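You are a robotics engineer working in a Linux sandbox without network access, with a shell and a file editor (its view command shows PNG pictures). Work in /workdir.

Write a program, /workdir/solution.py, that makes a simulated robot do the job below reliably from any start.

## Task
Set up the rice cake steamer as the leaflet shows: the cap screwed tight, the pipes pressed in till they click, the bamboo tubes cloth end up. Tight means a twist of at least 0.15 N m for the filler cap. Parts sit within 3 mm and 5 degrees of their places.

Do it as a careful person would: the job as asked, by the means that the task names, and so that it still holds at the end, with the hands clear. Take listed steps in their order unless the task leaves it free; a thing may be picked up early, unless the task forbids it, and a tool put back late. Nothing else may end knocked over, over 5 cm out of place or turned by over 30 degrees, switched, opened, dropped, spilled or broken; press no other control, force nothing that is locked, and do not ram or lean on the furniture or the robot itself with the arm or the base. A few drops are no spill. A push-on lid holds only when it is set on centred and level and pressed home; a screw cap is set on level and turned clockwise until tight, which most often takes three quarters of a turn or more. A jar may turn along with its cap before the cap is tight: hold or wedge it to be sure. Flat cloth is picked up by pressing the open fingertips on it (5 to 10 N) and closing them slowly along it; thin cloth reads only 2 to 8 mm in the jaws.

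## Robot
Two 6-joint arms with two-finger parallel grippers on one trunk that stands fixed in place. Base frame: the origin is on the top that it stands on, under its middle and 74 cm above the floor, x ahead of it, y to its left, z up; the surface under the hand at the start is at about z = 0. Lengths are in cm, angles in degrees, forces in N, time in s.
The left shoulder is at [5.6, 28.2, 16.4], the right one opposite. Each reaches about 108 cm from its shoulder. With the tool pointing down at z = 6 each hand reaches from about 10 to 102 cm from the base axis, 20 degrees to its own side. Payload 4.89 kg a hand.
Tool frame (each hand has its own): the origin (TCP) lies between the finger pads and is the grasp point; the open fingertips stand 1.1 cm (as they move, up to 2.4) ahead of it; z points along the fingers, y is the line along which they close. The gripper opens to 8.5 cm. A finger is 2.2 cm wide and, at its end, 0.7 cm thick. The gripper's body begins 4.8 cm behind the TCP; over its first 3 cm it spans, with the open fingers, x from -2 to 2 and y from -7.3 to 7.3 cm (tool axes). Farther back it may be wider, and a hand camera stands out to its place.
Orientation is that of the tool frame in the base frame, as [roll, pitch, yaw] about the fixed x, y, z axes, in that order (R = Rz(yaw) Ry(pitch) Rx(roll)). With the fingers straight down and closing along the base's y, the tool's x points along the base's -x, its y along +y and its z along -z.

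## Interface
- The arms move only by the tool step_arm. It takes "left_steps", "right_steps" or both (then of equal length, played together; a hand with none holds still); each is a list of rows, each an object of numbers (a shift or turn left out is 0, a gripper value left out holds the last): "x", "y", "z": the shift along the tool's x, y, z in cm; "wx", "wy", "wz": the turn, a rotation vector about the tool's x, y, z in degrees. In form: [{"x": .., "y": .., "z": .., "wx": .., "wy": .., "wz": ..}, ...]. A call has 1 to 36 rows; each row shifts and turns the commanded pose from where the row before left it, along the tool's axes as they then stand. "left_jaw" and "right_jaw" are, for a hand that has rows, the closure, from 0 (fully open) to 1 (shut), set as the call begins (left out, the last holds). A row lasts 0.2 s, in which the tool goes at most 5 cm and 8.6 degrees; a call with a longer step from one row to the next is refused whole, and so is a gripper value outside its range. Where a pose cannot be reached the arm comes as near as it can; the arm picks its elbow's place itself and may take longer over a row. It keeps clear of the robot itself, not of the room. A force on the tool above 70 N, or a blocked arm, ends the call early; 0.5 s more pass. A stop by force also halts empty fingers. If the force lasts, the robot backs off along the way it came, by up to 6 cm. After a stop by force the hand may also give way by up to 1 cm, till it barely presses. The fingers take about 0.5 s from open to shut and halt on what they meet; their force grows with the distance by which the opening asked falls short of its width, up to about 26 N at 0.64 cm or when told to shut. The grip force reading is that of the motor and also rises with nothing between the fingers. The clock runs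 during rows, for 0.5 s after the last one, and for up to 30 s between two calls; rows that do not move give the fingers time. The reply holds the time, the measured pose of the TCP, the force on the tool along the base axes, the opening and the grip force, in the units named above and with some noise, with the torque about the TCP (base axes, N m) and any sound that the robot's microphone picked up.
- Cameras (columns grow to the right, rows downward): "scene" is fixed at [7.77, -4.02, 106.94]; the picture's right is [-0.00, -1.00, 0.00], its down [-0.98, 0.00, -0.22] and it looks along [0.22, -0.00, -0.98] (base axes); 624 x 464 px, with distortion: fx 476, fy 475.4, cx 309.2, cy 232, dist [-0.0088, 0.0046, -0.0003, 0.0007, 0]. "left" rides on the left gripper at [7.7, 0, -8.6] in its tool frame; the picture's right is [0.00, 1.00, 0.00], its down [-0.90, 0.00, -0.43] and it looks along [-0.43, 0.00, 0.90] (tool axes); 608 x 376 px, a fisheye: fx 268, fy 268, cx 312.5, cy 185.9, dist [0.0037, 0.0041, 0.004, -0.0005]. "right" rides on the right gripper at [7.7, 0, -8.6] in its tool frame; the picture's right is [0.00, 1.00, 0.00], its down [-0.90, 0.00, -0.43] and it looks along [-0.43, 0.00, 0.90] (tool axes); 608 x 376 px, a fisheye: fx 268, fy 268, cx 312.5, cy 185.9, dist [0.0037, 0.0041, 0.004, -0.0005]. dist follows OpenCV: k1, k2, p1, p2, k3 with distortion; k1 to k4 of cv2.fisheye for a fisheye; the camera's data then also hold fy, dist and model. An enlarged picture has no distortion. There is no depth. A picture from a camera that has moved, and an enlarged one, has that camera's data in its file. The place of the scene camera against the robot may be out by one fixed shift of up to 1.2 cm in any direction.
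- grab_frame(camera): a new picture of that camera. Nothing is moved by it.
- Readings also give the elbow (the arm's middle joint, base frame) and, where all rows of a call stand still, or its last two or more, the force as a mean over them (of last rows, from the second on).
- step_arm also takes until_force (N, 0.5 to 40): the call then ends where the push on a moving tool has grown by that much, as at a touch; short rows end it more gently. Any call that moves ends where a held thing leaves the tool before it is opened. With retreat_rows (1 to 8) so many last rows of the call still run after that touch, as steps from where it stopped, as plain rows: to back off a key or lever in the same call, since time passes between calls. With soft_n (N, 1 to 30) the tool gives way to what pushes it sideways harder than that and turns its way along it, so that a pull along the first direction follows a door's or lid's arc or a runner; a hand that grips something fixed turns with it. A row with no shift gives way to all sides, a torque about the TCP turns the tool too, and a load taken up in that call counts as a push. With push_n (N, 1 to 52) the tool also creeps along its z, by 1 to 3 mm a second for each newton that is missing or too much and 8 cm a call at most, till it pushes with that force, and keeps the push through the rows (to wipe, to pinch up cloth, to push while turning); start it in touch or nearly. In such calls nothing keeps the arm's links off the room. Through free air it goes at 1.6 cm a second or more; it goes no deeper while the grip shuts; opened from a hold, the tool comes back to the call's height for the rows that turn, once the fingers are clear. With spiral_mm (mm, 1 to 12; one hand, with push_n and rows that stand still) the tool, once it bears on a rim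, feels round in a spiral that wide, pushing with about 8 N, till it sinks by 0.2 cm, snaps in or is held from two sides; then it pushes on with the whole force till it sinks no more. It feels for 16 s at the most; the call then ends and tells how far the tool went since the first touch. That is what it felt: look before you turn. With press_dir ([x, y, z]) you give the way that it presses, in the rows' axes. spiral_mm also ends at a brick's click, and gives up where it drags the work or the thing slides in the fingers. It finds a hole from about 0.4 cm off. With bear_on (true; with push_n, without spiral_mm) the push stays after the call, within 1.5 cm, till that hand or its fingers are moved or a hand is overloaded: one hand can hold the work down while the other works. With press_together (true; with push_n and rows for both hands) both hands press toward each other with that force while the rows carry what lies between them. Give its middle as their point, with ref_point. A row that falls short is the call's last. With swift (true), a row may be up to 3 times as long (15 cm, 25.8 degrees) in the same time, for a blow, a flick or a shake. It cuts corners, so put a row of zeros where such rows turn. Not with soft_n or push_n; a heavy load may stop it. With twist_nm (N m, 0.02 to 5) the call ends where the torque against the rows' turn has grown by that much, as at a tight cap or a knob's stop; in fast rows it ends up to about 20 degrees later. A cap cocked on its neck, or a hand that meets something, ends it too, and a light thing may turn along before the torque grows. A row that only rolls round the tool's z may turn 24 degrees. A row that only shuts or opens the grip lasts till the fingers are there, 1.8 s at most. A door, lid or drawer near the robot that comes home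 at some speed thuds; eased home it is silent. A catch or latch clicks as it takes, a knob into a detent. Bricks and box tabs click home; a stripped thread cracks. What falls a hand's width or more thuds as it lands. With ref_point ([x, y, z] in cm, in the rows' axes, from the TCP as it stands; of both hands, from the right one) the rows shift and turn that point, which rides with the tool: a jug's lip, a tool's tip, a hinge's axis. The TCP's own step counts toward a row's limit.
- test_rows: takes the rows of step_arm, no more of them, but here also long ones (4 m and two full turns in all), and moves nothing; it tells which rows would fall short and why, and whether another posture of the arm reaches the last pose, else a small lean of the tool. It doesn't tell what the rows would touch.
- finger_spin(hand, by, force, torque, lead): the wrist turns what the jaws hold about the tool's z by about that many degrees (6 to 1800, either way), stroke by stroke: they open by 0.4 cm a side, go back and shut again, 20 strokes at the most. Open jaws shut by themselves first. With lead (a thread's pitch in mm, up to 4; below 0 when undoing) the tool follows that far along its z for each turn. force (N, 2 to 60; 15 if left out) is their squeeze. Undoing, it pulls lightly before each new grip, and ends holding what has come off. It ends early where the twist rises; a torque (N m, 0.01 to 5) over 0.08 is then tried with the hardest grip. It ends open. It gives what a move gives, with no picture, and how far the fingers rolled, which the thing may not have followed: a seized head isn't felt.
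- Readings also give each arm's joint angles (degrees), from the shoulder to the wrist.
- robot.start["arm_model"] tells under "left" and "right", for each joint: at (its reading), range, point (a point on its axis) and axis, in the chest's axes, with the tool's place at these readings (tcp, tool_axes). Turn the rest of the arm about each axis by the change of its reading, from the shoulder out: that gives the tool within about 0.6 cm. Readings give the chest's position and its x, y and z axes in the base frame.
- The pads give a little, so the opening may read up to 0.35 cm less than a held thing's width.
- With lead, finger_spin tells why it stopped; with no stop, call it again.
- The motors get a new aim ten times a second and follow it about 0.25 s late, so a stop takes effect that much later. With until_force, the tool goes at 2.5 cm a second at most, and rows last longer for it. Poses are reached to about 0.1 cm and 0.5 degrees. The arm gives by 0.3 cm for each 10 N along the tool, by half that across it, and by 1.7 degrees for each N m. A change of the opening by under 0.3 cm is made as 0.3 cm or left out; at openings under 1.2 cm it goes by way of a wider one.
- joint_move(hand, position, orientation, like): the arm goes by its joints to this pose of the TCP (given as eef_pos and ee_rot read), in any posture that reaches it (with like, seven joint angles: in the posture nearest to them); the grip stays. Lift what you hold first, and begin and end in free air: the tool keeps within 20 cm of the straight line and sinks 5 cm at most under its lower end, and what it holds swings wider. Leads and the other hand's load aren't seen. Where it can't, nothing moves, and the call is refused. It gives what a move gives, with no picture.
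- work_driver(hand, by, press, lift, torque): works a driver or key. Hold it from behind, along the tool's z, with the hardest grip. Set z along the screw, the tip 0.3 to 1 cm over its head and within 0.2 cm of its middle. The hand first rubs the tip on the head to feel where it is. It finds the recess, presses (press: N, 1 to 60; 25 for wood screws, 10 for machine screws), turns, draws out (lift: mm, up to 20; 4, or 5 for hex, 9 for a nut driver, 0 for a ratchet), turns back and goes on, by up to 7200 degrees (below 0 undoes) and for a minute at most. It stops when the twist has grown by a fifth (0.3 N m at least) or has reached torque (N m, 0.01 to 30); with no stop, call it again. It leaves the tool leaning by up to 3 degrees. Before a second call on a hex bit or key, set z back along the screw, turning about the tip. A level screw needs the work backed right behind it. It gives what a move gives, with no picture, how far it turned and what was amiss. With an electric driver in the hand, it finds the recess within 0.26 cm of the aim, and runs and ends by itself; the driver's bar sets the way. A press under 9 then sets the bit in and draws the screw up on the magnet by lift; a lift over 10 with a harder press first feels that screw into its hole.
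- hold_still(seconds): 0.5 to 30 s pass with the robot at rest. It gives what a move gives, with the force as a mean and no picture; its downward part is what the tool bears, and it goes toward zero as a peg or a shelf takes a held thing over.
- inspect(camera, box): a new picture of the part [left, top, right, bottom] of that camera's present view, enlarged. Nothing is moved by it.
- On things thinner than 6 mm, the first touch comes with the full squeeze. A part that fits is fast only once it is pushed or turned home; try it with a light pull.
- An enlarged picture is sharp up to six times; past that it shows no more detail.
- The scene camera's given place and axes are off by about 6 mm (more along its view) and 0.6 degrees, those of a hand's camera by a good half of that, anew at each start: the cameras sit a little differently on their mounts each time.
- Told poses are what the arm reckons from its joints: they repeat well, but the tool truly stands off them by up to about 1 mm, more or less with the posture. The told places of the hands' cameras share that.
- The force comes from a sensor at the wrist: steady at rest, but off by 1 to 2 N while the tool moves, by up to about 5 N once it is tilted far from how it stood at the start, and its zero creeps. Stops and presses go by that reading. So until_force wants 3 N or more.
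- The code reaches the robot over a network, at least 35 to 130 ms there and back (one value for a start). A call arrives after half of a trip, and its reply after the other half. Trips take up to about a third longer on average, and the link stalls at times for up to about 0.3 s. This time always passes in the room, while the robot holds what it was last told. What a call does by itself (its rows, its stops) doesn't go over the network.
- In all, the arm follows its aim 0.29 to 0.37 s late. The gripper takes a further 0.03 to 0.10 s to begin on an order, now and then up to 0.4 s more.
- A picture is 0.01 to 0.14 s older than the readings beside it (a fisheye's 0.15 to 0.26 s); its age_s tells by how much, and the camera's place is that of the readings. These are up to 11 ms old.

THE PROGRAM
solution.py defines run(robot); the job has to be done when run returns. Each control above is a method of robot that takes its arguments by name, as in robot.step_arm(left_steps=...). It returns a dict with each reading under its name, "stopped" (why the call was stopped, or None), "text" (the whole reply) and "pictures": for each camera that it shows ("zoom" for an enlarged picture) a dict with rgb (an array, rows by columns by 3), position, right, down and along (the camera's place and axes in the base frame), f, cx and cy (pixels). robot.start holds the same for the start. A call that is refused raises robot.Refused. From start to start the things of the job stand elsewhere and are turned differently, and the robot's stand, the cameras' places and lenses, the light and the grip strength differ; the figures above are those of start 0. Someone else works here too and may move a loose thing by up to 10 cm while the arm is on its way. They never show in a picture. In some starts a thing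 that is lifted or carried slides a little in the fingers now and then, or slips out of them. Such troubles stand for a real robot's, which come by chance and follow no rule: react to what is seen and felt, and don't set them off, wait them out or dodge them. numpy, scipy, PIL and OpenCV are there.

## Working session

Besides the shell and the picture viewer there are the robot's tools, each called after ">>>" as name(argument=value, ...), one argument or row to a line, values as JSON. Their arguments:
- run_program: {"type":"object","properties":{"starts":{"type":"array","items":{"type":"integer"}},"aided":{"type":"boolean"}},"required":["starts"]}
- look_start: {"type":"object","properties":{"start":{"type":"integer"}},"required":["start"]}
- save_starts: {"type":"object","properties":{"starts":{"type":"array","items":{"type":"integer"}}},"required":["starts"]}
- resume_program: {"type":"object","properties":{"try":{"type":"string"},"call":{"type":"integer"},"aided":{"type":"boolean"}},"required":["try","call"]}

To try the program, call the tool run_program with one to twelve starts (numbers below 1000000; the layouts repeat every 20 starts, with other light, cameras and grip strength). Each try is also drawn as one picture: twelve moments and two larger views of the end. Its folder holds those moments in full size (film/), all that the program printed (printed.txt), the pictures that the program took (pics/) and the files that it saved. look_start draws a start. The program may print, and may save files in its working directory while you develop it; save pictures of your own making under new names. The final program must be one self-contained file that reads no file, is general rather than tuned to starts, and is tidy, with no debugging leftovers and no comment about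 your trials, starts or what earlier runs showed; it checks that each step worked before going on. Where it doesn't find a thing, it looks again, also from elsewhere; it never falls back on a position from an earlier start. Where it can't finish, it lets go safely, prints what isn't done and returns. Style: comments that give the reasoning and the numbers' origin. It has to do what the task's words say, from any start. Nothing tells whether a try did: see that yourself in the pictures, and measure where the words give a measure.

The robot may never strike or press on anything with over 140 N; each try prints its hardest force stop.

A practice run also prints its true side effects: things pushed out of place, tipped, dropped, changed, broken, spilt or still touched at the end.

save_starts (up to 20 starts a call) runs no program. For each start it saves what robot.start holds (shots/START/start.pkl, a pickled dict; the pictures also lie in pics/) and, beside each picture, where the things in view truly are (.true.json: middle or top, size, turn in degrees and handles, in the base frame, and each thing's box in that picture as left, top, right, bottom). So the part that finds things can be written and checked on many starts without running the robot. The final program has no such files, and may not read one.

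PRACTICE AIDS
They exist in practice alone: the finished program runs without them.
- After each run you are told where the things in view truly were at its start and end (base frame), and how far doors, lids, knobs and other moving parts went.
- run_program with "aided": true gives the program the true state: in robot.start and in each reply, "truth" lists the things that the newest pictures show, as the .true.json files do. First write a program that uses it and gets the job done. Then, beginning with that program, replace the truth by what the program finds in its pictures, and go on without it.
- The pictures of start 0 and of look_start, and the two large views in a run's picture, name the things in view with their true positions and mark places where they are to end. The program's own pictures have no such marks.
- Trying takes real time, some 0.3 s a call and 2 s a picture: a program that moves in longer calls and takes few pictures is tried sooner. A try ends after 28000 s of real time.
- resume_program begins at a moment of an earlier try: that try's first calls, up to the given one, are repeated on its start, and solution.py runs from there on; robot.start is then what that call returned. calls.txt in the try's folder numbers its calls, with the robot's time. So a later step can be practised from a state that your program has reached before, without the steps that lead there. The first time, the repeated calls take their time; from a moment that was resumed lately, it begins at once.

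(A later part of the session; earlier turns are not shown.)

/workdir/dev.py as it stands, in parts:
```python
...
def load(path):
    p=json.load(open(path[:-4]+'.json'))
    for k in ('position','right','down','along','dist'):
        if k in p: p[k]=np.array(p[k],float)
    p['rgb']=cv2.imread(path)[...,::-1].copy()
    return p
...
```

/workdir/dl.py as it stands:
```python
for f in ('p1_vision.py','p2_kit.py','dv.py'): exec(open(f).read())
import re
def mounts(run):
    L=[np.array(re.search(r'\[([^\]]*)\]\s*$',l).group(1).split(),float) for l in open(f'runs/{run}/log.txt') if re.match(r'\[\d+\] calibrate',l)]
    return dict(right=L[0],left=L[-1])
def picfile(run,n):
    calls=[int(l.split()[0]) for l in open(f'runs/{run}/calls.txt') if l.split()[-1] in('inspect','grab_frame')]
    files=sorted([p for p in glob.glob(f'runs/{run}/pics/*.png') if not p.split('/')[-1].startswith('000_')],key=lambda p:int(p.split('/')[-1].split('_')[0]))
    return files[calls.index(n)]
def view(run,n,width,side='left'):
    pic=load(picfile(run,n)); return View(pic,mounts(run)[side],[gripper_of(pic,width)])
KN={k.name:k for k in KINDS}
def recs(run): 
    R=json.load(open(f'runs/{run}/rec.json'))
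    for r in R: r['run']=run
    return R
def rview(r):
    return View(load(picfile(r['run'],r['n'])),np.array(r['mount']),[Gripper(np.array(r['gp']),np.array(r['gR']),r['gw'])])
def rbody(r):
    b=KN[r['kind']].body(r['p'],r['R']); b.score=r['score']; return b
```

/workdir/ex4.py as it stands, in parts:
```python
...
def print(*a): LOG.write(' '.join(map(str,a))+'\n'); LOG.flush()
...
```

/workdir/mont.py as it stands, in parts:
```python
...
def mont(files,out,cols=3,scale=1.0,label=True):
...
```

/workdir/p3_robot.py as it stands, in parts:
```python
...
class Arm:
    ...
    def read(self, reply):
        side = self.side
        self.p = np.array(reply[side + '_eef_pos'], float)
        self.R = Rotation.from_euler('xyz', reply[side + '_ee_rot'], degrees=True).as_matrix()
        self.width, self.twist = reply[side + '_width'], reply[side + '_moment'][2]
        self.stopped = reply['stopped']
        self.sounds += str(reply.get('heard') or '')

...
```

>>> run_program(
  starts=[1,2,3,5],
  aided=true,
)

```text
start 1: the program ran to its end; ended at 187 s after 87 calls; force stops 0; side effects: none; picture: runs/032_start1/film.png
truly, at the start (base frame, cm): tin boiler middle [29.7, -12.4, 5.5], turned -88.0 degrees; bamboo tube middle [32.8, -32.5, 6.4], turned -90.0 degrees; bamboo tube middle [32.9, -41.0, 6.4], turned -90.0 degrees; bamboo tube middle [32.9, -49.5, 6.4], turned -90.0 degrees; filler sieve middle [27.3, 14.5, 2.1], turned -98.0 degrees; steam pipe middle [40.2, 26.2, 3.1], turned -98.0 degrees; steam pipe middle [38.9, 17.8, 3.1], turned -98.0 degrees; steam pipe middle [37.7, 9.4, 3.1], turned -98.0 degrees; filler cap middle [28.8, 24.3, 2.1], turned -98.0 degrees; steamer leaflet middle [60.6, -13.4, 13.3],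 turned -90.0 degrees; beige parts tray middle [35.0, 18.4, 0.8], turned -98.0 degrees; yellow t-shirt middle [46.0, 48.3, 2.6], its own corners (two of the hem, then the upper outer ends) [[42.5, 50.0, 0.2], [41.1, 48.1, 0.2], [45.9, 39.6, 0.1], [37.3, 58.0, 0.1]], the middle of its top edge [47.0, 53.6, 0.2], 24% lying open; beige peg tray middle [32.9, -41.0, 1.1], turned -90.0 degrees
truly, at the end (base frame, cm): tin boiler middle [29.7, -12.4, 5.5], turned -88.0 degrees; bamboo tube middle [32.8, -32.5, 6.4], turned -90.0 degrees; bamboo tube middle [32.9, -41.0, 6.4], turned -90.0 degrees; bamboo tube middle [32.9, -49.5, 6.4], turned -90.0 degrees; filler sieve middle [29.8, -12.4, 10.6], turned 148.0 degrees; steam pipe middle [40.2, 26.2, 3.1], turned -98.0 degrees; steam pipe middle [38.9, 17.8, 3.1], turned -98.0 degrees; steam pipe middle [37.7, 9.4, 3.1], turned -98.0 degrees; filler cap middle [28.8, 24.3, 2.1], turned -98.0 degrees; steamer leaflet middle [60.6, -13.4, 13.3], turned -90.0 degrees; beige peg tray middle [32.9, -41.0, 1.1], turned -90.0 degrees; beige parts tray middle [35.0, 18.4, 0.8], turned -98.0 degrees
the sieve slipped out of the fingers; trying again
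done

start 2: the program ran to its end; ended at 363 s after 170 calls; force stops 0; side effects: none; picture: runs/032_start2/film.png
truly, at the start (base frame, cm): tin boiler middle [36.2, 1.9, 5.5], turned -93.0 degrees; bamboo tube middle [35.2, -20.3, 6.4], turned -84.0 degrees; bamboo tube middle [36.1, -28.7, 6.4], turned -84.0 degrees; bamboo tube middle [37.1, -37.2, 6.4], turned -84.0 degrees; filler sieve middle [32.2, 30.4, 2.1], turned -100.0 degrees; steam pipe middle [45.4, 41.8, 3.1], turned -100.0 degrees; steam pipe middle [43.9, 33.5, 3.1], turned -100.0 degrees; steam pipe middle [42.5, 25.1, 3.1], turned -100.0 degrees; filler cap middle [33.9, 40.3, 2.1], turned -100.0 degrees; steamer leaflet middle [65.6, 1.6, 13.3], turned -90.0 degrees; yellow t-shirt middle [51.0, 63.3, 2.6], its own corners (two of the hem, then the upper outer ends) [[47.5, 65.0, 0.2], [46.1, 63.1, 0.2], [50.9, 54.6, 0.1], [42.3, 73.0, 0.1]], the middle of its top edge [52.0, 68.6, 0.2], 24% lying open; beige parts tray middle [40.0, 34.2, 0.8], turned -100.0 degrees; beige peg tray middle [36.1, -28.7, 1.1], turned -84.0 degrees
truly, at the end (base frame, cm): tin boiler middle [36.2, 1.9, 5.5], turned -93.0 degrees; bamboo tube middle [35.2, -20.3, 6.4], turned -84.0 degrees; bamboo tube middle [36.1, -28.7, 6.4], turned -84.0 degrees; bamboo tube middle [37.1, -37.2, 6.4], turned -84.0 degrees; filler sieve middle [29.8, 26.6, 1.8], turned 175.0 degrees; steam pipe middle [45.4, 41.8, 3.1], turned -100.0 degrees; steam pipe middle [43.9, 33.5, 3.1], turned -100.0 degrees; steam pipe middle [42.5, 25.1, 3.1], turned -100.0 degrees; filler cap middle [33.9, 40.3, 2.1], turned -100.0 degrees; beige parts tray middle [40.0, 34.2, 0.8], turned -100.0 degrees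; beige peg tray middle [36.1, -28.7, 1.1], turned -84.0 degrees; yellow t-shirt middle [51.0, 63.3, 2.6], its own corners (two of the hem, then the upper outer ends) [[47.5, 65.0, 0.2], [46.1, 63.1, 0.2], [50.9, 54.6, 0.1], [42.3, 73.0, 0.1]], the middle of its top edge [52.0, 68.6, 0.2], 24% lying open
the sieve slipped out of the fingers; trying again
the boiler is not where it was; trying again
the boiler is not where it was; trying again
the boiler is not where it was; trying again
the boiler is not where it was; trying again
Stopping: the boiler is not where it was. Not fitted: sieve, cap, pipe, pipe, pipe, tube, tube, tube

start 3: the program ran to its end; ended at 719 s after 399 calls; force stops 0; side effects: none; picture: runs/032_start3/film.png
truly, at the start (base frame, cm): tin boiler middle [32.5, -8.0, 5.5], turned -86.0 degrees; bamboo tube middle [32.5, -29.8, 6.4], turned -88.0 degrees; bamboo tube middle [32.8, -38.3, 6.4], turned -88.0 degrees; bamboo tube middle [33.1, -46.8, 6.4], turned -88.0 degrees; filler sieve middle [26.6, 20.3, 2.1], turned -103.0 degrees; steam pipe middle [40.4, 30.9, 3.1], turned -103.0 degrees; steam pipe middle [38.4, 22.6, 3.1], turned -103.0 degrees; steam pipe middle [36.5, 14.4, 3.1], turned -103.0 degrees; filler cap middle [28.9, 30.0, 2.1], turned -103.0 degrees; steamer leaflet middle [60.7, -9.5, 13.3], turned -90.0 degrees; yellow t-shirt middle [46.0, 53.3, 2.6], its own corners (two of the hem, then the upper outer ends) [[42.5, 55.0, 0.2], [41.1, 53.1, 0.2], [45.9, 44.6, 0.1], [37.3, 63.0, 0.1]], the middle of its top edge [47.0, 58.6, 0.2], 24% lying open
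truly, at the end (base frame, cm): tin boiler middle [32.5, -8.0, 5.5], turned -86.0 degrees; bamboo tube middle [32.5, -29.8, 6.4], turned -88.0 degrees; bamboo tube middle [32.8, -38.3, 6.4], turned -88.0 degrees; bamboo tube middle [33.1, -46.8, 6.4], turned -88.0 degrees; filler sieve middle [30.0, 26.0, 1.9], turned -119.0 degrees; steam pipe middle [40.4, 30.9, 3.1], turned -103.0 degrees; steam pipe middle [38.4, 22.6, 3.1], turned -103.0 degrees; steam pipe middle [36.5, 14.4, 3.1], turned -103.0 degrees; filler cap middle [28.8, 30.0, 2.1], turned -103.0 degrees; beige peg tray middle [32.8, -38.3, 1.1], turned -88.0 degrees; yellow t-shirt middle [46.0, 53.3, 2.6], its own corners (two of the hem, then the upper outer ends) [[42.5, 55.0, 0.2], [41.1, 53.1, 0.2], [45.9, 44.6, 0.1], [37.3, 63.0, 0.1]], the middle of its top edge [47.0, 58.6, 0.2], 24% lying open; beige parts tray middle [34.5, 23.5, 0.8], turned -103.0 degrees
the sieve slipped out of the fingers; trying again
something was in the way of the left hand; trying again
something was in the way of the left hand; trying again
something was in the way of the left hand; trying again
something was in the way of the left hand; trying again
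Stopping: something was in the way of the left hand. Not fitted: sieve, cap, pipe, pipe, pipe, tube, tube, tube

start 5: the program ran to its end; ended at 3470 s after 1333 calls; force stops 0; side effects: none; picture: runs/032_start5/film.png
truly, at the start (base frame, cm): tin boiler middle [35.7, 2.3, 5.5], turned -88.0 degrees; bamboo tube middle [35.1, -21.2, 6.4], turned -84.0 degrees; bamboo tube middle [36.0, -29.6, 6.4], turned -84.0 degrees; bamboo tube middle [36.9, -38.1, 6.4], turned -84.0 degrees; filler sieve middle [31.0, 31.2, 2.1], turned -98.0 degrees; steam pipe middle [43.7, 43.0, 3.1], turned -98.0 degrees; steam pipe middle [42.6, 34.6, 3.1], turned -98.0 degrees; steam pipe middle [41.4, 26.2, 3.1], turned -98.0 degrees; filler cap middle [32.4, 41.1, 2.1], turned -98.0 degrees; yellow t-shirt middle [51.0, 63.3, 2.6], its own corners (two of the hem, then the upper outer ends) [[47.5, 65.0, 0.2], [46.1, 63.1, 0.2], [50.9, 54.6, 0.1], [42.3, 73.0, 0.1]], the middle of its top edge [52.0, 68.6, 0.2], 24% lying open; beige parts tray middle [38.6, 35.2, 0.8], turned -98.0 degrees; steamer leaflet middle [65.6, 1.6, 13.3], turned -90.0 degrees
truly, at the end (base frame, cm): tin boiler middle [35.7, 2.3, 5.5], turned -88.0 degrees; bamboo tube middle [35.1, -21.2, 6.4], turned -84.0 degrees; bamboo tube middle [36.0, -29.6, 6.4], turned -84.0 degrees; bamboo tube middle [36.9, -38.1, 6.4], turned -84.0 degrees; filler sieve middle [28.1, 6.2, 9.7], turned -112.0 degrees; steam pipe middle [43.7, 43.0, 3.1], turned -98.0 degrees; steam pipe middle [42.6, 34.6, 3.1], turned -98.0 degrees; steam pipe middle [41.4, 26.2, 3.1], turned -98.0 degrees; filler cap middle [32.4, 41.1, 2.1], turned -98.0 degrees; beige parts tray middle [38.6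, 35.2, 0.8], turned -98.0 degrees; beige peg tray middle [36.0, -29.6, 1.1], turned -84.0 degrees; yellow t-shirt middle [51.0, 63.3, 2.6], its own corners (two of the hem, then the upper outer ends) [[47.5, 65.0, 0.2], [46.1, 63.1, 0.2], [50.9, 54.6, 0.1], [42.3, 73.0, 0.1]], the middle of its top edge [52.0, 68.6, 0.2], 24% lying open
the sieve slipped out of the fingers; trying again
no loose sieve is to be seen; trying again
no loose sieve is to be seen; trying again
no loose sieve is to be seen; trying again
no loose sieve is to be seen; trying again
Stopping: no loose sieve is to be seen. Not fitted: sieve, cap, pipe, pipe, pipe, tube, tube, tube
```

```bash
cd /workdir && for s in 2 3 5; do echo == $s; grep -a -v "   step\|calibrate\|survey\|pin_down\|in install\|in pick\|back_off\|fit . examine\|fit 1 look_at" runs/032_start$s/log.txt | awk '/DROP/{f=1} f' | cut -c1-190 | head -16; done; grep -a "pin_down_fallen" runs/032_start5/log.txt | head -5 | cut -c1-200; grep -a -B3 -m1 "in the way" runs/032_start3/log.txt | cut -c1-250
```

```text
== 2
[41] DROP sieve [34.72 23.4   7.55]
[53] examine sieve right False None
[59] find_near (None, (array([36.17,  1.95,  8.6 ]),))
[94] find_standing (None, ())
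[102] find_near (None, (array([27.8, 47.6,  0.2]),))
[108] find_near (None, (array([23.6, 24.5,  0.2]),))
[114] find_near ('p [32.14 25.98  1.53] tilt 80.1 sc 0.43 ev 134 sieve err [-0.    0.08 -0.07] ttilt 80 tfoot -0.4 tyaw -131.0', (array([30.8, 26.9,  0.2]),))
[134] pick sieve grasp [-3.62  0.    2.68] [ 0.91 -0.   -0.42]
[137] look_at_held sieve grasp [-3.68  0.04  2.56] axis [52.28 -0.03] p [36.07  2.1  14.93] tilt 1.0 sc 0.43 ev 22 sieve err [-0.02  0.08  0.03] ttilt 1 tfoot 14.8 tyaw -23.0
[138]   fit 2 compare from sc 0.00 p [35.5   1.6   0.02] tilt 0.0 sc 0.06 ev -5 err [-0.7  -0.3   0.02] yawerr -0.2 tyaw -93.0
[138] TROUBLE in compare the boiler is not where it was
[143] look_at_held sieve grasp [-3.82  0.04  2.62] axis [52.43 -0.05] p [36.17  2.   14.7 ] tilt 0.2 sc 0.42 ev 19 sieve err [-0.03 -0.   -0.  ] ttilt 0 tfoot 14.7 tyaw -23.0
[144]   fit 2 compare from sc 0.00 p [35.38  1.78  0.01] tilt 0.0 sc 0.09 ev -3 err [-0.82 -0.12  0.01] yawerr -0.1 tyaw -93.0
[144] TROUBLE in compare the boiler is not where it was
[149] look_at_held sieve grasp [-3.83  0.04  2.67] axis [52.43 -0.07] p [36.19  1.92 14.86] tilt 0.4 sc 0.44 ev 22 sieve err [-0.    0.03 -0.04] ttilt 1 tfoot 14.9 tyaw -23.0
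[150]   fit 2 compare from sc 0.00 p [35.51  1.78  0.  ] tilt 0.0 sc 0.00 ev -inf err [-0.69 -0.12  0.  ] yawerr -0.1 tyaw -93.0
== 3
[41] DROP sieve [31.55  0.21  7.6 ]
[53] examine sieve right False None
[59] find_near (None, (array([32.5 , -8.03,  8.6 ]),))
[94] find_standing (None, ())
[102] find_near ('p [31.34 24.95  1.63] tilt 80.3 sc 0.45 ev 141 sieve err [0.06 0.03 0.02] ttilt 80 tfoot -0.6 tyaw -119.0', (array([29.9, 26. ,  0.2]),))
[119] examine sieve right False None
[125] find_near (None, (array([32.49, -8.05,  8.6 ]),))
[160] find_standing (None, ())
[168] find_near (None, (array([17.9, 14.9,  0.2]),))
[174] find_near ('p [31.35 24.96  1.56] tilt 80.2 sc 0.44 ev 134 sieve err [ 0.06  0.03 -0.05] ttilt 80 tfoot -0.6 tyaw -119.0', (array([29.9, 26. ,  0.2]),))
[191] examine sieve right False None
[197] find_near (None, (array([32.51, -8.04,  8.6 ]),))
[232] find_standing (None, ())
[240] find_near (None, (array([17.9, 14.9,  0.2]),))
[246] find_near ('p [31.36 24.95  1.55] tilt 80.4 sc 0.43 ev 129 sieve err [ 0.08  0.03 -0.07] ttilt 80 tfoot -0.6 tyaw -119.0', (array([29.9, 26. ,  0.2]),))
[263] examine sieve right False None
== 5
[41] DROP sieve [34.88  3.81  7.5 ]
[53] examine sieve right False None
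[59] find_near (None, (array([35.64,  2.34,  8.6 ]),))
[94] find_standing (None, ())
[102] find_near (None, (array([26. , 48.5,  0.2]),))
[108] find_near (None, (array([22.7, 24.8,  0.2]),))
[114] find_near (None, (array([41.3, 45.8,  0.2]),))
[120] find_near (None, (array([34.1, 12.2,  0.2]),))
[126] find_near (None, (array([47. , 44.9,  0.2]),))
[132] find_near (None, (array([26.3, 42.5,  0.2]),))
[138] find_near (None, (array([27.5, 24.8,  0.2]),))
[144] find_near (None, (array([32.6, 24.2,  0.2]),))
[150] find_near (None, (array([16.4, 24.8,  0.2]),))
[156] find_near (None, (array([50.9, 21.2,  0.2]),))
[164] find_near (None, (array([18.2, 35.3,  0.2]),))
[170] find_near (None, (array([22.1, 37.4,  0.2]),))
[59]   fit 3 pin_down_fallen from sc 0.20 p [28.96  6.43  8.73] tilt 17.3 sc 0.22 ev 4 sieve err [ 0.98 -0.26  0.65] ttilt 90 tfoot 7.9 tyaw -112.0
[59]   fit 3 pin_down_fallen from sc 0.21 p [29.03  6.07  8.94] tilt 21.9 sc 0.17 ev -5 sieve err [ 0.66 -0.7   0.81] ttilt 90 tfoot 7.9 tyaw -112.0
[59]   fit 3 pin_down_fallen from sc 0.20 p [28.97  5.39  8.39] tilt 14.7 sc 0.14 ev -11 sieve err [ 0.55 -1.1   0.33] ttilt 90 tfoot 7.9 tyaw -112.0
[59]   fit 3 pin_down_fallen from sc 0.15 p [35.1   1.66  9.46] tilt 79.8 sc 0.12 ev -13 sieve err [ 8.66 -4.77  0.06] ttilt 90 tfoot 7.9 tyaw -112.0
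[59]   fit 3 pin_down_fallen from sc 0.17 p [35.24  1.59  9.65] tilt 88.6 sc 0.15 ev -8 sieve err [ 8.75 -4.07 -0.01] ttilt 90 tfoot 7.9 tyaw -112.0
[106]    step l 2 {} [28.58, 27.32, 8.62] [180.0, 0.0, 139.8] F [0.3, -0.7, 0.1] Mz 0.03 w 4.93 0.1 
[107]    step l 13 {'until_force': 6} [28.7, 27.35, 5.88] [179.9, 0.0, 140.3] F [0.3, -0.2, 1.9] Mz 0.02 w 4.93 0.0 ['stopped in row 9 (left hand): the force on the tool changed by as much']
[108]    step l 2 {} [28.6, 27.37, 5.88] [180.0, 0.0, 140.3] F [0.1, -0.5, 0.3] Mz 0.02 w 4.93 0.1 
[108] TROUBLE in pick something was in the way of the left hand
```

```bash
cd /workdir && python3 - <<'E'
exec(open('dl.py').read())
fs=[picfile('032_start2',137),picfile('032_start2',138),picfile('030_start4',89),picfile('030_start4',90)]
for f in fs:
    p=load(f); print(f,p['rgb'].shape,p['f'],p['cx'],p['cy'],p['position'],p['along'],p.get('model'))
mont(fs,'view/m.png',2)
E
```

```text
Traceback (most recent call last):
  File "<stdin>", line 2, in <module>
  File "<string>", line 9, in picfile
ValueError: 89 is not in list
```

View /workdir/view/m.png

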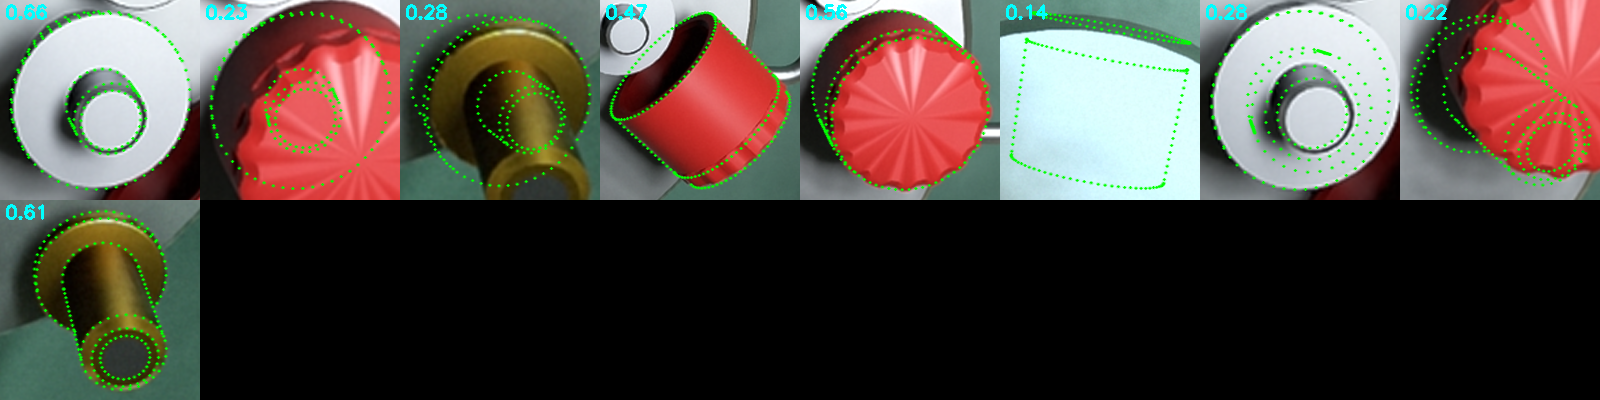

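```bash
cd /workdir && ls && wc -l p1_vision.py p2_kit.py p3_robot.py devtail.py && cat mk.sh && cat p1_vision.py
```

```text
__pycache__
anom.py
base_lib.py
col.py
data.py
dev.py
devtail.py
dl.py
dv.py
ex1.py
ex10.py
ex11.py
ex2.py
ex3.py
ex4.py
ex5.py
ex6.py
ex7.py
ex8.py
ex9.py
geo.py
geo2.py
geo3.py
lg.sh
m0.npy
mk.sh
mont.py
mounts.pkl
old
p1_vision.py
p2_kit.py
p3_robot.py
pics
runs
shots
solution.py
st.py
start0
t.py
t_close.py
t_fall.py
t_find.py
t_patch.py
t_zoom.py
view
vis.py
  336 p1_vision.py
  123 p2_kit.py
  670 p3_robot.py
   67 devtail.py
 1196 total
#!/bin/bash
cd /workdir; cat p1_vision.py p2_kit.py p3_robot.py devtail.py "$@" > solution.py; python3 -c "import ast;ast.parse(open('solution.py').read())" && python3 -m pyflakes solution.py 2>/dev/null | head
import cv2
import numpy as np
from scipy import ndimage
from scipy.optimize import least_squares
from scipy.spatial.transform import Rotation

UP = np.array([0.0, 0.0, 1.0])
LEVEL = np.eye(3)
FINGERTIPS = 2.4        # how far they reach past the TCP at the most


def turn(degrees):
    """The matrix of a rotation vector."""
    return Rotation.from_rotvec(degrees, degrees=True).as_matrix()


def turn_between(start, end):
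    """The rotation vector that takes one orientation to another, in the first one's axes."""
    return Rotation.from_matrix(start.T @ end).as_rotvec(degrees=True)


def swing(a, b):
    """The least rotation that lays the unit vector a along b."""
    axis = np.cross(a, b)
    sine = np.linalg.norm(axis)
    return turn(axis / max(sine, 1e-9) * np.degrees(np.arctan2(sine, a @ b)))


def heading(degrees):
    """The level unit vector that points this way."""
    return turn(degrees * UP)[:, 0]


def bearing(vector):
    return np.degrees(np.arctan2(vector[1], vector[0]))


def wrap(degrees, period=360):
    return (degrees + period / 2) % period - period / 2


def at_height(point, z):
    return np.array([point[0], point[1], z], float)


def apart(a, b):
    """The distance between two points as seen from above."""
    return np.hypot(a[0] - b[0], a[1] - b[1])


def grid(reach, step):
    """Level shifts that cover a disc."""
    line = np.arange(-round(reach / step), round(reach / step) + 1) * step
    shifts = np.array([(x, y, 0) for x in line for y in line])
    return shifts[np.linalg.norm(shifts, axis=1) <= reach + step / 2]


# ---------------------------------------------------------------------------------------------
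# Shapes. Everything in the kit is round, so a list of (radius, height) corners describes it.

class Shape:
    """A turned piece. Each corner of its outside and its bore draws a rim in a picture, unless it
    is listed as plain; marks are rims that only colour draws."""

    def __init__(self, outer, bore=(), marks=(), plain=()):
        self.outer = np.array(outer, float)
        self.bore = np.array(bore, float).reshape(-1, 2)
        self.rims = [corner for corner in [*outer, *bore, *marks] if corner not in plain]
        self.radius = self.outer[:, 0].max()
        self.height = self.outer[-1, 1]

    def contains(self, pts):
        """Which points lie in the material; a thin skin is spared so no edge hides itself."""
        r, z = np.hypot(pts[..., 0], pts[..., 1]), pts[..., 2]
        inside = r < np.interp(z, self.outer[:, 1], self.outer[:, 0], left=0, right=0) - 0.015
        if len(self.bore):
            inside &= r > np.interp(z, self.bore[:, 1], self.bore[:, 0], left=-1, right=-1) + 0.015
        return inside

    def edges(self, eye):
        """Points and tangents of the rims, and of the walls' outlines as seen from the eye."""
        pts, tangents = [], []
        for r, z in self.rims:
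            a = np.linspace(0, 2 * np.pi, int(np.clip(36 * r, 28, 110)), endpoint=False)
            pts.append(np.c_[r * np.cos(a), r * np.sin(a), np.full_like(a, z)])
            tangents.append(np.c_[-np.sin(a), np.cos(a), 0 * a])
        away = np.hypot(eye[0], eye[1])
        for (r, z0), (r1, z1) in zip(self.outer, self.outer[1:]):
            if r == r1 and z1 - z0 > 0.5 and away > 2 * r:
                z = np.arange(z0 + 0.1, z1 - 0.05, max(0.17, (z1 - z0) / 16))
                for side in (-1, 1):
                    foot = r * heading(bearing(eye) + side * np.degrees(np.arccos(r / away)))
                    pts.append(foot + z[:, None] * UP)
                    tangents.append(np.tile(UP, (len(z), 1)))
        return np.vstack(pts), np.vstack(tangents)


class Body:
    """Shapes with parallel axes, each at its offset, placed at p and turned by R."""

    def __init__(self, pieces, p, R=LEVEL):
        self.pieces, self.p, self.R = pieces, np.array(p, float), np.array(R, float)
        self.score = self.evidence = 0.0        # see search()

    def moved(self, shift=0, R=LEVEL):
        return Body(self.pieces, self.p + shift, R @ self.R)

    def turned(self, R, pivot):
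        """Turned about the point of its axis at the height pivot."""
        return self.moved(pivot * (self.R - R @ self.R)[:, 2], R)

    def point(self, height):
        return self.p + height * self.R[:, 2]

    def tilt(self):
        return np.degrees(np.arccos(np.clip(self.R[2, 2], -1, 1)))

    def lowest(self):
        r, z = self.pieces[0][0].outer.T
        return self.p[2] + np.min(z * self.R[2, 2] - r * np.hypot(*self.R[:2, 2]))

    def contains(self, pts):
        local = (pts - self.p) @ self.R
        return np.any([shape.contains(local - offset) for shape, offset in self.pieces], 0)

    def edges(self, eye):
        local = (eye - self.p) @ self.R
        found = [(*shape.edges(local - offset), offset) for shape, offset in self.pieces]
        pts = np.vstack([pts + offset for pts, _, offset in found])
        return pts @ self.R.T + self.p, np.vstack([t for _, t, _ in found]) @ self.R.T


def circle(radius, p):
    return Body([(Shape([(radius, 0)]), np.zeros(3))], p)


class Gripper:
    """The room that a gripper takes up, a little generously; it hides what lies behind it."""

    def __init__(self, p, R, width):
        self.p, self.R, self.width = p, R, width

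    def contains(self, pts):
        x, y, z = np.moveaxis((pts - self.p) @ self.R, -1, 0)
        x, y = np.abs(x), np.abs(y) - self.width / 2
        # The pads are 2.2 wide and reach from 1.4 behind the TCP to 2.4 ahead of it; behind them
        # the linkage widens toward the body, which begins 4.8 back.
        pads = (x < 1.15) & (z < 2.4) & (y > 0) & (y < 0.8)
        links = (x < np.where(z > -1.2, 1.2, 2.1)) & (z < 1.7) & (y > 0) & (y < 2.2 - 0.45 * z)
        fingers = pads | links
        return (z > -16) & (fingers | (z < -4.5) & (x < 3) & (y < 7.5 - self.width / 2))


# ---------------------------------------------------------------------------------------------
# Pictures

class View:
    """A picture of a hand camera, with the things that may stand in the line of sight."""

    SIGHT_STEPS = np.geomspace(0.08, 25, 60)

    def __init__(self, picture, mount, screens=()):
        self.rgb, self.f = picture['rgb'], picture['f']
        self.centre = np.array([picture['cx'], picture['cy']])
        self.fisheye = picture['dist'] if picture.get('model') == 'fisheye' else None
        self.told_eye = np.array(picture['position'], float)
        self.told_axes = np.array([picture[k] for k in ('right', 'down', 'along')], float)
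        self.screens, self.tensors = list(screens), {}
        self.set_mount(mount)

    def set_mount(self, mount):
        """Corrects the told pose by a shift and a turn, both in the camera's own axes."""
        self.eye = self.told_eye + mount[:3] @ self.told_axes
        self.axes = turn(mount[3:]) @ self.told_axes

    def project(self, pts):
        v = (pts - self.eye) @ self.axes.T
        if self.fisheye is None:
            return self.centre + self.f * v[..., :2] / np.maximum(v[..., 2:], 1e-3)
        r = np.maximum(np.linalg.norm(v[..., :2], axis=-1, keepdims=True), 1e-9)
        angle = np.minimum(np.arctan2(r, v[..., 2:]), 1.6)
        angle = angle * (1 + sum(k * angle ** (2 * i + 2) for i, k in enumerate(self.fisheye)))
        return self.centre + self.f * angle * v[..., :2] / r

    def scale(self, point):
        """Pixels to a centimetre at this point."""
        ray = point - self.eye
        return self.f / max(ray @ self.axes[2] if self.fisheye is None else np.linalg.norm(ray), 1)

    def shows(self, pts, screens=()):
        """Which points are in the picture with nothing known in front of them."""
        uv = self.project(pts)
        seen = ((uv > 3) & (uv < np.array(self.rgb.shape[1::-1]) - 4)).all(-1)
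        rays = self.eye - pts
        length = np.linalg.norm(rays, axis=-1, keepdims=True)
        steps = np.minimum(self.SIGHT_STEPS, length - 1) / length
        sight = pts[:, None] + rays[:, None] * steps[..., None]
        for screen in [*screens, *self.screens]:
            seen &= ~screen.contains(sight).any(1)
        return seen

    def outline(self, body):
        """The body's edges that this picture should show."""
        pts, tangents = body.edges(self.eye)
        seen = self.shows(pts, [body])
        return pts[seen], tangents[seen]

    @staticmethod
    def sample(image, uv):
        flat = uv.reshape(-1, 2).astype(np.float32)
        rows = np.resize(flat, (len(flat) // 1024 + 1, 1024, 2))     # remap takes no long lists
        values = cv2.remap(image, rows, None, cv2.INTER_LINEAR, borderValue=0)
        return values.reshape(-1, 3)[:len(flat)].reshape(*uv.shape[:-1], 3)

    def colours(self, pts):
        """Log colours: a shadow adds the same to all three, so their differences are the hue."""
        return np.log(self.sample(self.rgb.astype(np.float32), self.project(pts)) + 10)

    def contrast(self, uv, normal, blur):
        """How much the picture changes along these normals and across them. Taken from the log
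        of all three colours, it is the same in light and shade and for either sign."""
        blur = round(max(blur, 0.8) * 2) / 2
        if blur not in self.tensors:
            image = np.log(cv2.GaussianBlur(self.rgb.astype(np.float32), (0, 0), blur) + 20)
            gx, gy = (cv2.Sobel(image, cv2.CV_32F, *k, scale=blur / 8) for k in ((1, 0), (0, 1)))
            self.tensors[blur] = np.dstack([g.mean(2) for g in (gx * gx, gx * gy, gy * gy)])
        xx, xy, yy = np.moveaxis(self.sample(self.tensors[blur], uv), -1, 0)
        nx, ny = normal[..., 0], normal[..., 1]
        along = xx * nx * nx + 2 * xy * nx * ny + yy * ny * ny
        return np.sqrt(np.maximum(along, 0)), np.sqrt(np.maximum(xx + yy - along, 0))

    def normals(self, pts, tangents):
        uv = self.project(pts)
        step = self.project(pts + 0.01 * tangents) - uv
        return uv, step[..., ::-1] * [1, -1] / (np.linalg.norm(step, axis=-1, keepdims=True) + 1e-12)

    def support(self, pts, tangents, slack):
        """Near 1 where the picture has edges within slack of these, near 0 for chance."""
        blur = slack * self.scale(pts.reshape(-1, 3).mean(0))
        along, across = self.contrast(*self.normals(pts, tangents), blur)
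        return ((along - across) / (along + across + FAINT)).mean(-1)

    def nearest_edges(self, pts, tangents, reach):
        """For each point the best edge within reach across it: pixel, normal and weight."""
        uv, normal = self.normals(pts, tangents)
        span = max(reach * self.scale(pts.mean(0)), 1.5)
        s = np.linspace(-span, span, 21)
        along, across = self.contrast(uv[:, None] + s[:, None] * normal[:, None],
                                      normal[:, None], span / 5)
        strength = np.maximum(along - across, 0)
        peaks = (along[:, 1:-1] >= along[:, :-2]) & (along[:, 1:-1] > along[:, 2:])
        merit = peaks * np.sqrt(strength[:, 1:-1]) * np.exp(-(s[1:-1] / span) ** 2)
        i, k = np.arange(len(uv)), merit.argmax(1) + 1
        low, top, high = along[i, k - 1], along[i, k], along[i, k + 1]
        between = np.clip(0.5 * (low - high) / (low - 2 * top + high - 1e-9), -0.5, 0.5)
        weight = (merit.max(1) > 0) * strength[i, k] / (strength[i, k] + FAINT)
        return uv + (s[k] + between * (s[1] - s[0]))[:, None] * normal, normal, weight


FAINT = 0.02        # contrast of a step of 5 %, a few times the cameras' grain
CHANCE = 0.2        # support that a body finds in a cluttered picture where it is not
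FEW_POINTS = 25     # with fewer edge points in sight, a picture says nothing about a body


def search(views, bodies, shifts, slack):
    """The best of these bodies at the best of these shifts. Its score, the mean support, tells
    whether it is there. Rival poses are weighed by their evidence, as a mean alone would favour
    one that hides its weak edges behind the fingers."""
    found = []
    for body in bodies:
        support, count = np.zeros(len(shifts)), 0
        for view in views:
            pts, tangents = view.outline(body)
            if len(pts) >= FEW_POINTS:
                every = len(pts) // 200 + 1
                moved = pts[::every] + shifts[:, None]
                support += len(pts) * view.support(moved, tangents[::every], slack)
                count += len(pts)
        body = body.moved(shifts[support.argmax()])
        body.score = support.max() / max(count, 1)
        body.evidence = support.max() - CHANCE * count if count else -np.inf
        found.append(body)
    return best(found)


def best(bodies):
    return max(bodies, key=lambda body: body.evidence)


def borne_out(views, body):
    """The body, judged at exactly its pose."""
    return search(views, [body], np.zeros((1, 3)), 0.03)


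def fit(views, body, play, axes=LEVEL, pivot=0.0, seeds=None, mount_play=None):
    """Draws a body onto the edges in the views. play is how far it may be expected to shift
    along the three axes and turn about them, at the height pivot. Seeds are first guesses, one
    to a view. With mount_play the camera's mount is found too. Returns body and mount."""
    play = np.r_[play, np.zeros(6) if mount_play is None else mount_play]
    free, centre = play > 0, body.point(pivot)

    def unpack(x):
        full = np.zeros(12)
        full[free] = x * play[free]
        if mount_play is not None:
            for view in views:
                view.set_mount(full[6:])
        return axes @ full[:3], turn(axes @ full[3:6]), full[6:]

    def posed(x):
        shift, R, _ = unpack(x)
        return body.moved(shift + (R - LEVEL) @ (body.p - centre), R)

    def misses(x, matches):
        # An edge is good to 0.02 cm; as neighbours err alike, a picture counts as 40 points.
        shift, R, _ = unpack(x)
        out = [x]
        for view, arms, uv, normal, weight in matches:
            miss = ((view.project(arms @ R.T + centre + shift) - uv) * normal).sum(1)
            miss /= 0.02 * view.scale(centre)
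            robust = np.sign(miss) * 1.5 * np.sqrt(np.log1p((miss / 1.5) ** 2))
            out.append(robust * weight * np.sqrt(40 / len(miss)))
        return np.concatenate(out)

    x = np.zeros(free.sum())
    guesses = seeds or [body] * len(views)
    for reach in (0.2, 0.14, 0.1, 0.07):
        matches = []
        for view, guess in zip(views, guesses):
            pts, tangents = view.outline(guess)
            if len(pts) >= FEW_POINTS:
                arms = (pts - guess.p) @ guess.R @ body.R.T + body.p - centre
                matches.append((view, arms, *view.nearest_edges(pts, tangents, reach)))
        x = least_squares(misses, x, args=(matches,), xtol=1e-4, ftol=1e-4).x
        guesses = [posed(x)] * len(views)
    return borne_out(views[:1], posed(x)), unpack(x)[2]
```

```bash
cd /workdir && cat p2_kit.py
```

```text
# ---------------------------------------------------------------------------------------------
# The kit, as measured from close pictures.

LID_Z, NECK_Z, SOCKET_Z, SOCKET_RING = 8.6, 10.9, 9.7, 6.0
LID = Shape([(9.0, 0), (9.0, 0.3), (9.15, 7.8), (8.73, LID_Z)], plain=[(9.0, 0), (9.0, 0.3)])
NECK = Shape([(1.59, LID_Z), (1.59, 10.8)], [(1.27, LID_Z), (1.27, 10.8)], plain=[(1.27, LID_Z)])
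SOCKET = Shape([(1.1, LID_Z), (1.1, SOCKET_Z)], [(0.65, LID_Z), (0.72, SOCKET_Z)],
               plain=[(0.65, LID_Z)])
CENTRE = np.zeros(3)
SOCKETS = [SOCKET_RING * heading(a) for a in (0, 120, 240)]
BARE_BOILER = [(LID, CENTRE), (NECK, CENTRE)] + [(SOCKET, offset) for offset in SOCKETS]
TRAY_Z = 0.4


class Kind:
    """A kind of part. Heights on the part count from its foot.
    hue: ranges of log(red/green) and log(blue/green) of its coloured stretch, which lies at mark;
    grip: the height of the TCP on it, and width: what the jaws then read;
    entry, seat: the z of its foot where it meets the boiler's side of the joint, and when home;
    lying: its tilt when it lies on its side."""

    def __init__(self, name, shape, hue, mark, grip, width, entry, seat, lying):
        self.name, self.shape, self.hue, self.mark = name, shape, np.array(hue), mark
        self.grip, self.width, self.entry, self.seat, self.lying = grip, width, entry, seat, lying

    def body(self, p, R=LEVEL):
        return Body([(self.shape, CENTRE)], p, R)

    def resting(self, place, R):
        """The part turned by R, resting at the height of this place with its mark over it."""
        body = self.body(CENTRE, R)
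        return body.moved(place - at_height(body.point(self.mark), body.lowest()))

    def across(self, part, R):
        """The place of the TCP, turned by R, for a hold on a lying part: the pads reach as far
        toward its foot as in a hold from above, and stay 0.3 cm over what it lies on."""
        axis = part.R[:, 2]
        corners = np.array([(x, 0, FINGERTIPS) for x in (-1.1, 1.1)]) @ R.T
        p = part.point(self.grip - FINGERTIPS - min(corners @ axis))
        square = UP - axis[2] * axis
        return p + square / square[2] * (part.lowest() + 0.3 - min(corners[:, 2]) - p[2])

    def coloured(self, colours):
        hue = colours[..., [0, 2]] - colours[..., [1]]
        return ((hue > self.hue[:, 0]) & (hue < self.hue[:, 1])).all(-1)


# Each grip has the fingertips just clear of a flange or the table, for the longest hold.
SIEVE = Kind('sieve', Shape([(1.0, 0), (1.2, 0.22), (1.2, 1.999), (1.54, 2.0), (1.54, 2.2),
                             (0.6, 2.201), (0.6, 3.3), (0.5, 3.4)], plain=[(1.0, 0), (1.2, 1.999)]),
             hue=[(-0.17, 0.2), (-0.22, 0.2)], mark=2.2, grip=4.75, width=1.2,
             entry=NECK_Z, seat=8.85, lying=80)
CAP = Kind('cap', Shape([(2.05, 0), (2.05, 2.75), (1.97, 3.35)]),
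           hue=[(0.45, 3), (-0.4, 0.4)], mark=2.4, grip=2.9, width=4.05,
           entry=12.3, seat=9.9, lying=90)
PIPE = Kind('pipe', Shape([(0.6, 0), (0.6, 1.1), (1.43, 1.101), (1.43, 1.5), (0.85, 1.501),
                           (0.85, 4.9), (0.66, 5.1)], marks=[(0.49, 5.1)], plain=[(0.6, 0), (0.6, 1.1)]),
            hue=[(0.15, 0.9), (-3, -0.55)], mark=2.4, grip=4.1, width=1.7,
            entry=SOCKET_Z, seat=8.6, lying=100)
TUBE = Kind('tube', Shape([(1.35, 0), (1.35, 5.7), (1.57, 5.9), (1.57, 10.8), (1.35, 11.0),
                           (1.35, 11.95)], [(0.92, 0), (0.92, 12.0)], plain=[(0.92, 0), (1.35, 5.7)]),
            hue=[(0.08, 1.2), (0.12, 1.5)], mark=8.7, grip=9.5, width=3.1,
            entry=13.7, seat=10.2, lying=90)
KINDS = (SIEVE, CAP, PIPE, TUBE)


# ---------------------------------------------------------------------------------------------
# Finding things

TABLE = np.moveaxis(np.mgrid[8:62:0.3, -70:70:0.3, 2.5:3][..., 0], 0, -1)   # at the parts' height


def patches(view, kind):
    """Spots at which a patch of this kind's colour stands out from what is
    round it, the most striking first."""
    colours = view.colours(TABLE)
    around = cv2.medianBlur((colours * 45).astype(np.uint8), 27) / 45
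    change = colours - around
    shade = change.mean(-1)
    striking = np.linalg.norm(change - shade[..., None], axis=-1) + 0.15 * np.maximum(shade, 0)
    weight = ndimage.gaussian_filter(np.minimum(striking, 0.2) * kind.coloured(colours), 3)
    peaks = (weight == ndimage.maximum_filter(weight, 9)) & (weight > 0.015)
    return TABLE[peaks][np.argsort(-weight[peaks])]


def guesses(view, kind):
    """Places at which parts of this kind may stand, the likeliest first and one to a place."""
    found = []
    for ray in patches(view, kind)[:40] - view.eye:
        mark = view.eye + ray * (TRAY_Z + kind.mark - view.eye[2]) / ray[2]
        found.append(search([view], [kind.body(at_height(mark, TRAY_Z))], grid(1.6, 0.2), 0.15))
    found.sort(key=lambda body: -body.score)
    return [b for i, b in enumerate(found) if all(apart(b.p, other.p) > 2 for other in found[:i])]


def pin_down(view, guess, reach):
    """A part near the guess and turned as it is, fitted in a close picture."""
    rough = search([view], [guess], grid(reach, 0.12), 0.1)
    return fit([view], rough, (0.3, 0.3, 0.08, 0.5, 0.5, 1))[0]


def pin_down_fallen(views, kind, place, shifts):
    """A part near this place that may stand, lean on a rim or lie in any direction. Highlights
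    can pass for the edges of a shiny part, but not in pictures from several sides at once."""
    tips = [CENTRE] + [16 * heading(a) for a in range(0, 360, 45)]
    tips += [kind.lying * heading(a) for a in range(0, 360, 6)]
    rough = [search(views, [kind.resting(place, turn(tip))], shifts, 0.07) for tip in tips]
    nudges = np.vstack([grid(0.2, 0.1) + z * UP for z in np.arange(-0.4, 0.9, 0.2)])
    found = []
    for guess in sorted(rough, key=lambda body: -body.score)[:5]:
        poses = [guess.turned(turn(guess.R @ tip), kind.mark) for tip in grid(8, 4)]
        guess = search(views, poses, nudges, 0.06)
        guess = fit(views, guess, (0.3, 0.3, 0.3, 4, 4, 4), pivot=kind.mark)[0]
        found.append(borne_out(views, guess))
    return best(found)


def pin_down_boiler(view, guess, reach, turns):
    """The boiler near the guess, shifted by up to reach and turned by one of the turns."""
    rough = search([view], [guess.moved(R=turn(a * UP)) for a in turns], grid(reach, 0.15), 0.1)
    return fit([view], rough, (0.3, 0.3, 0.1, 0.2, 0.2, 1.5), pivot=LID_Z)[0]
```

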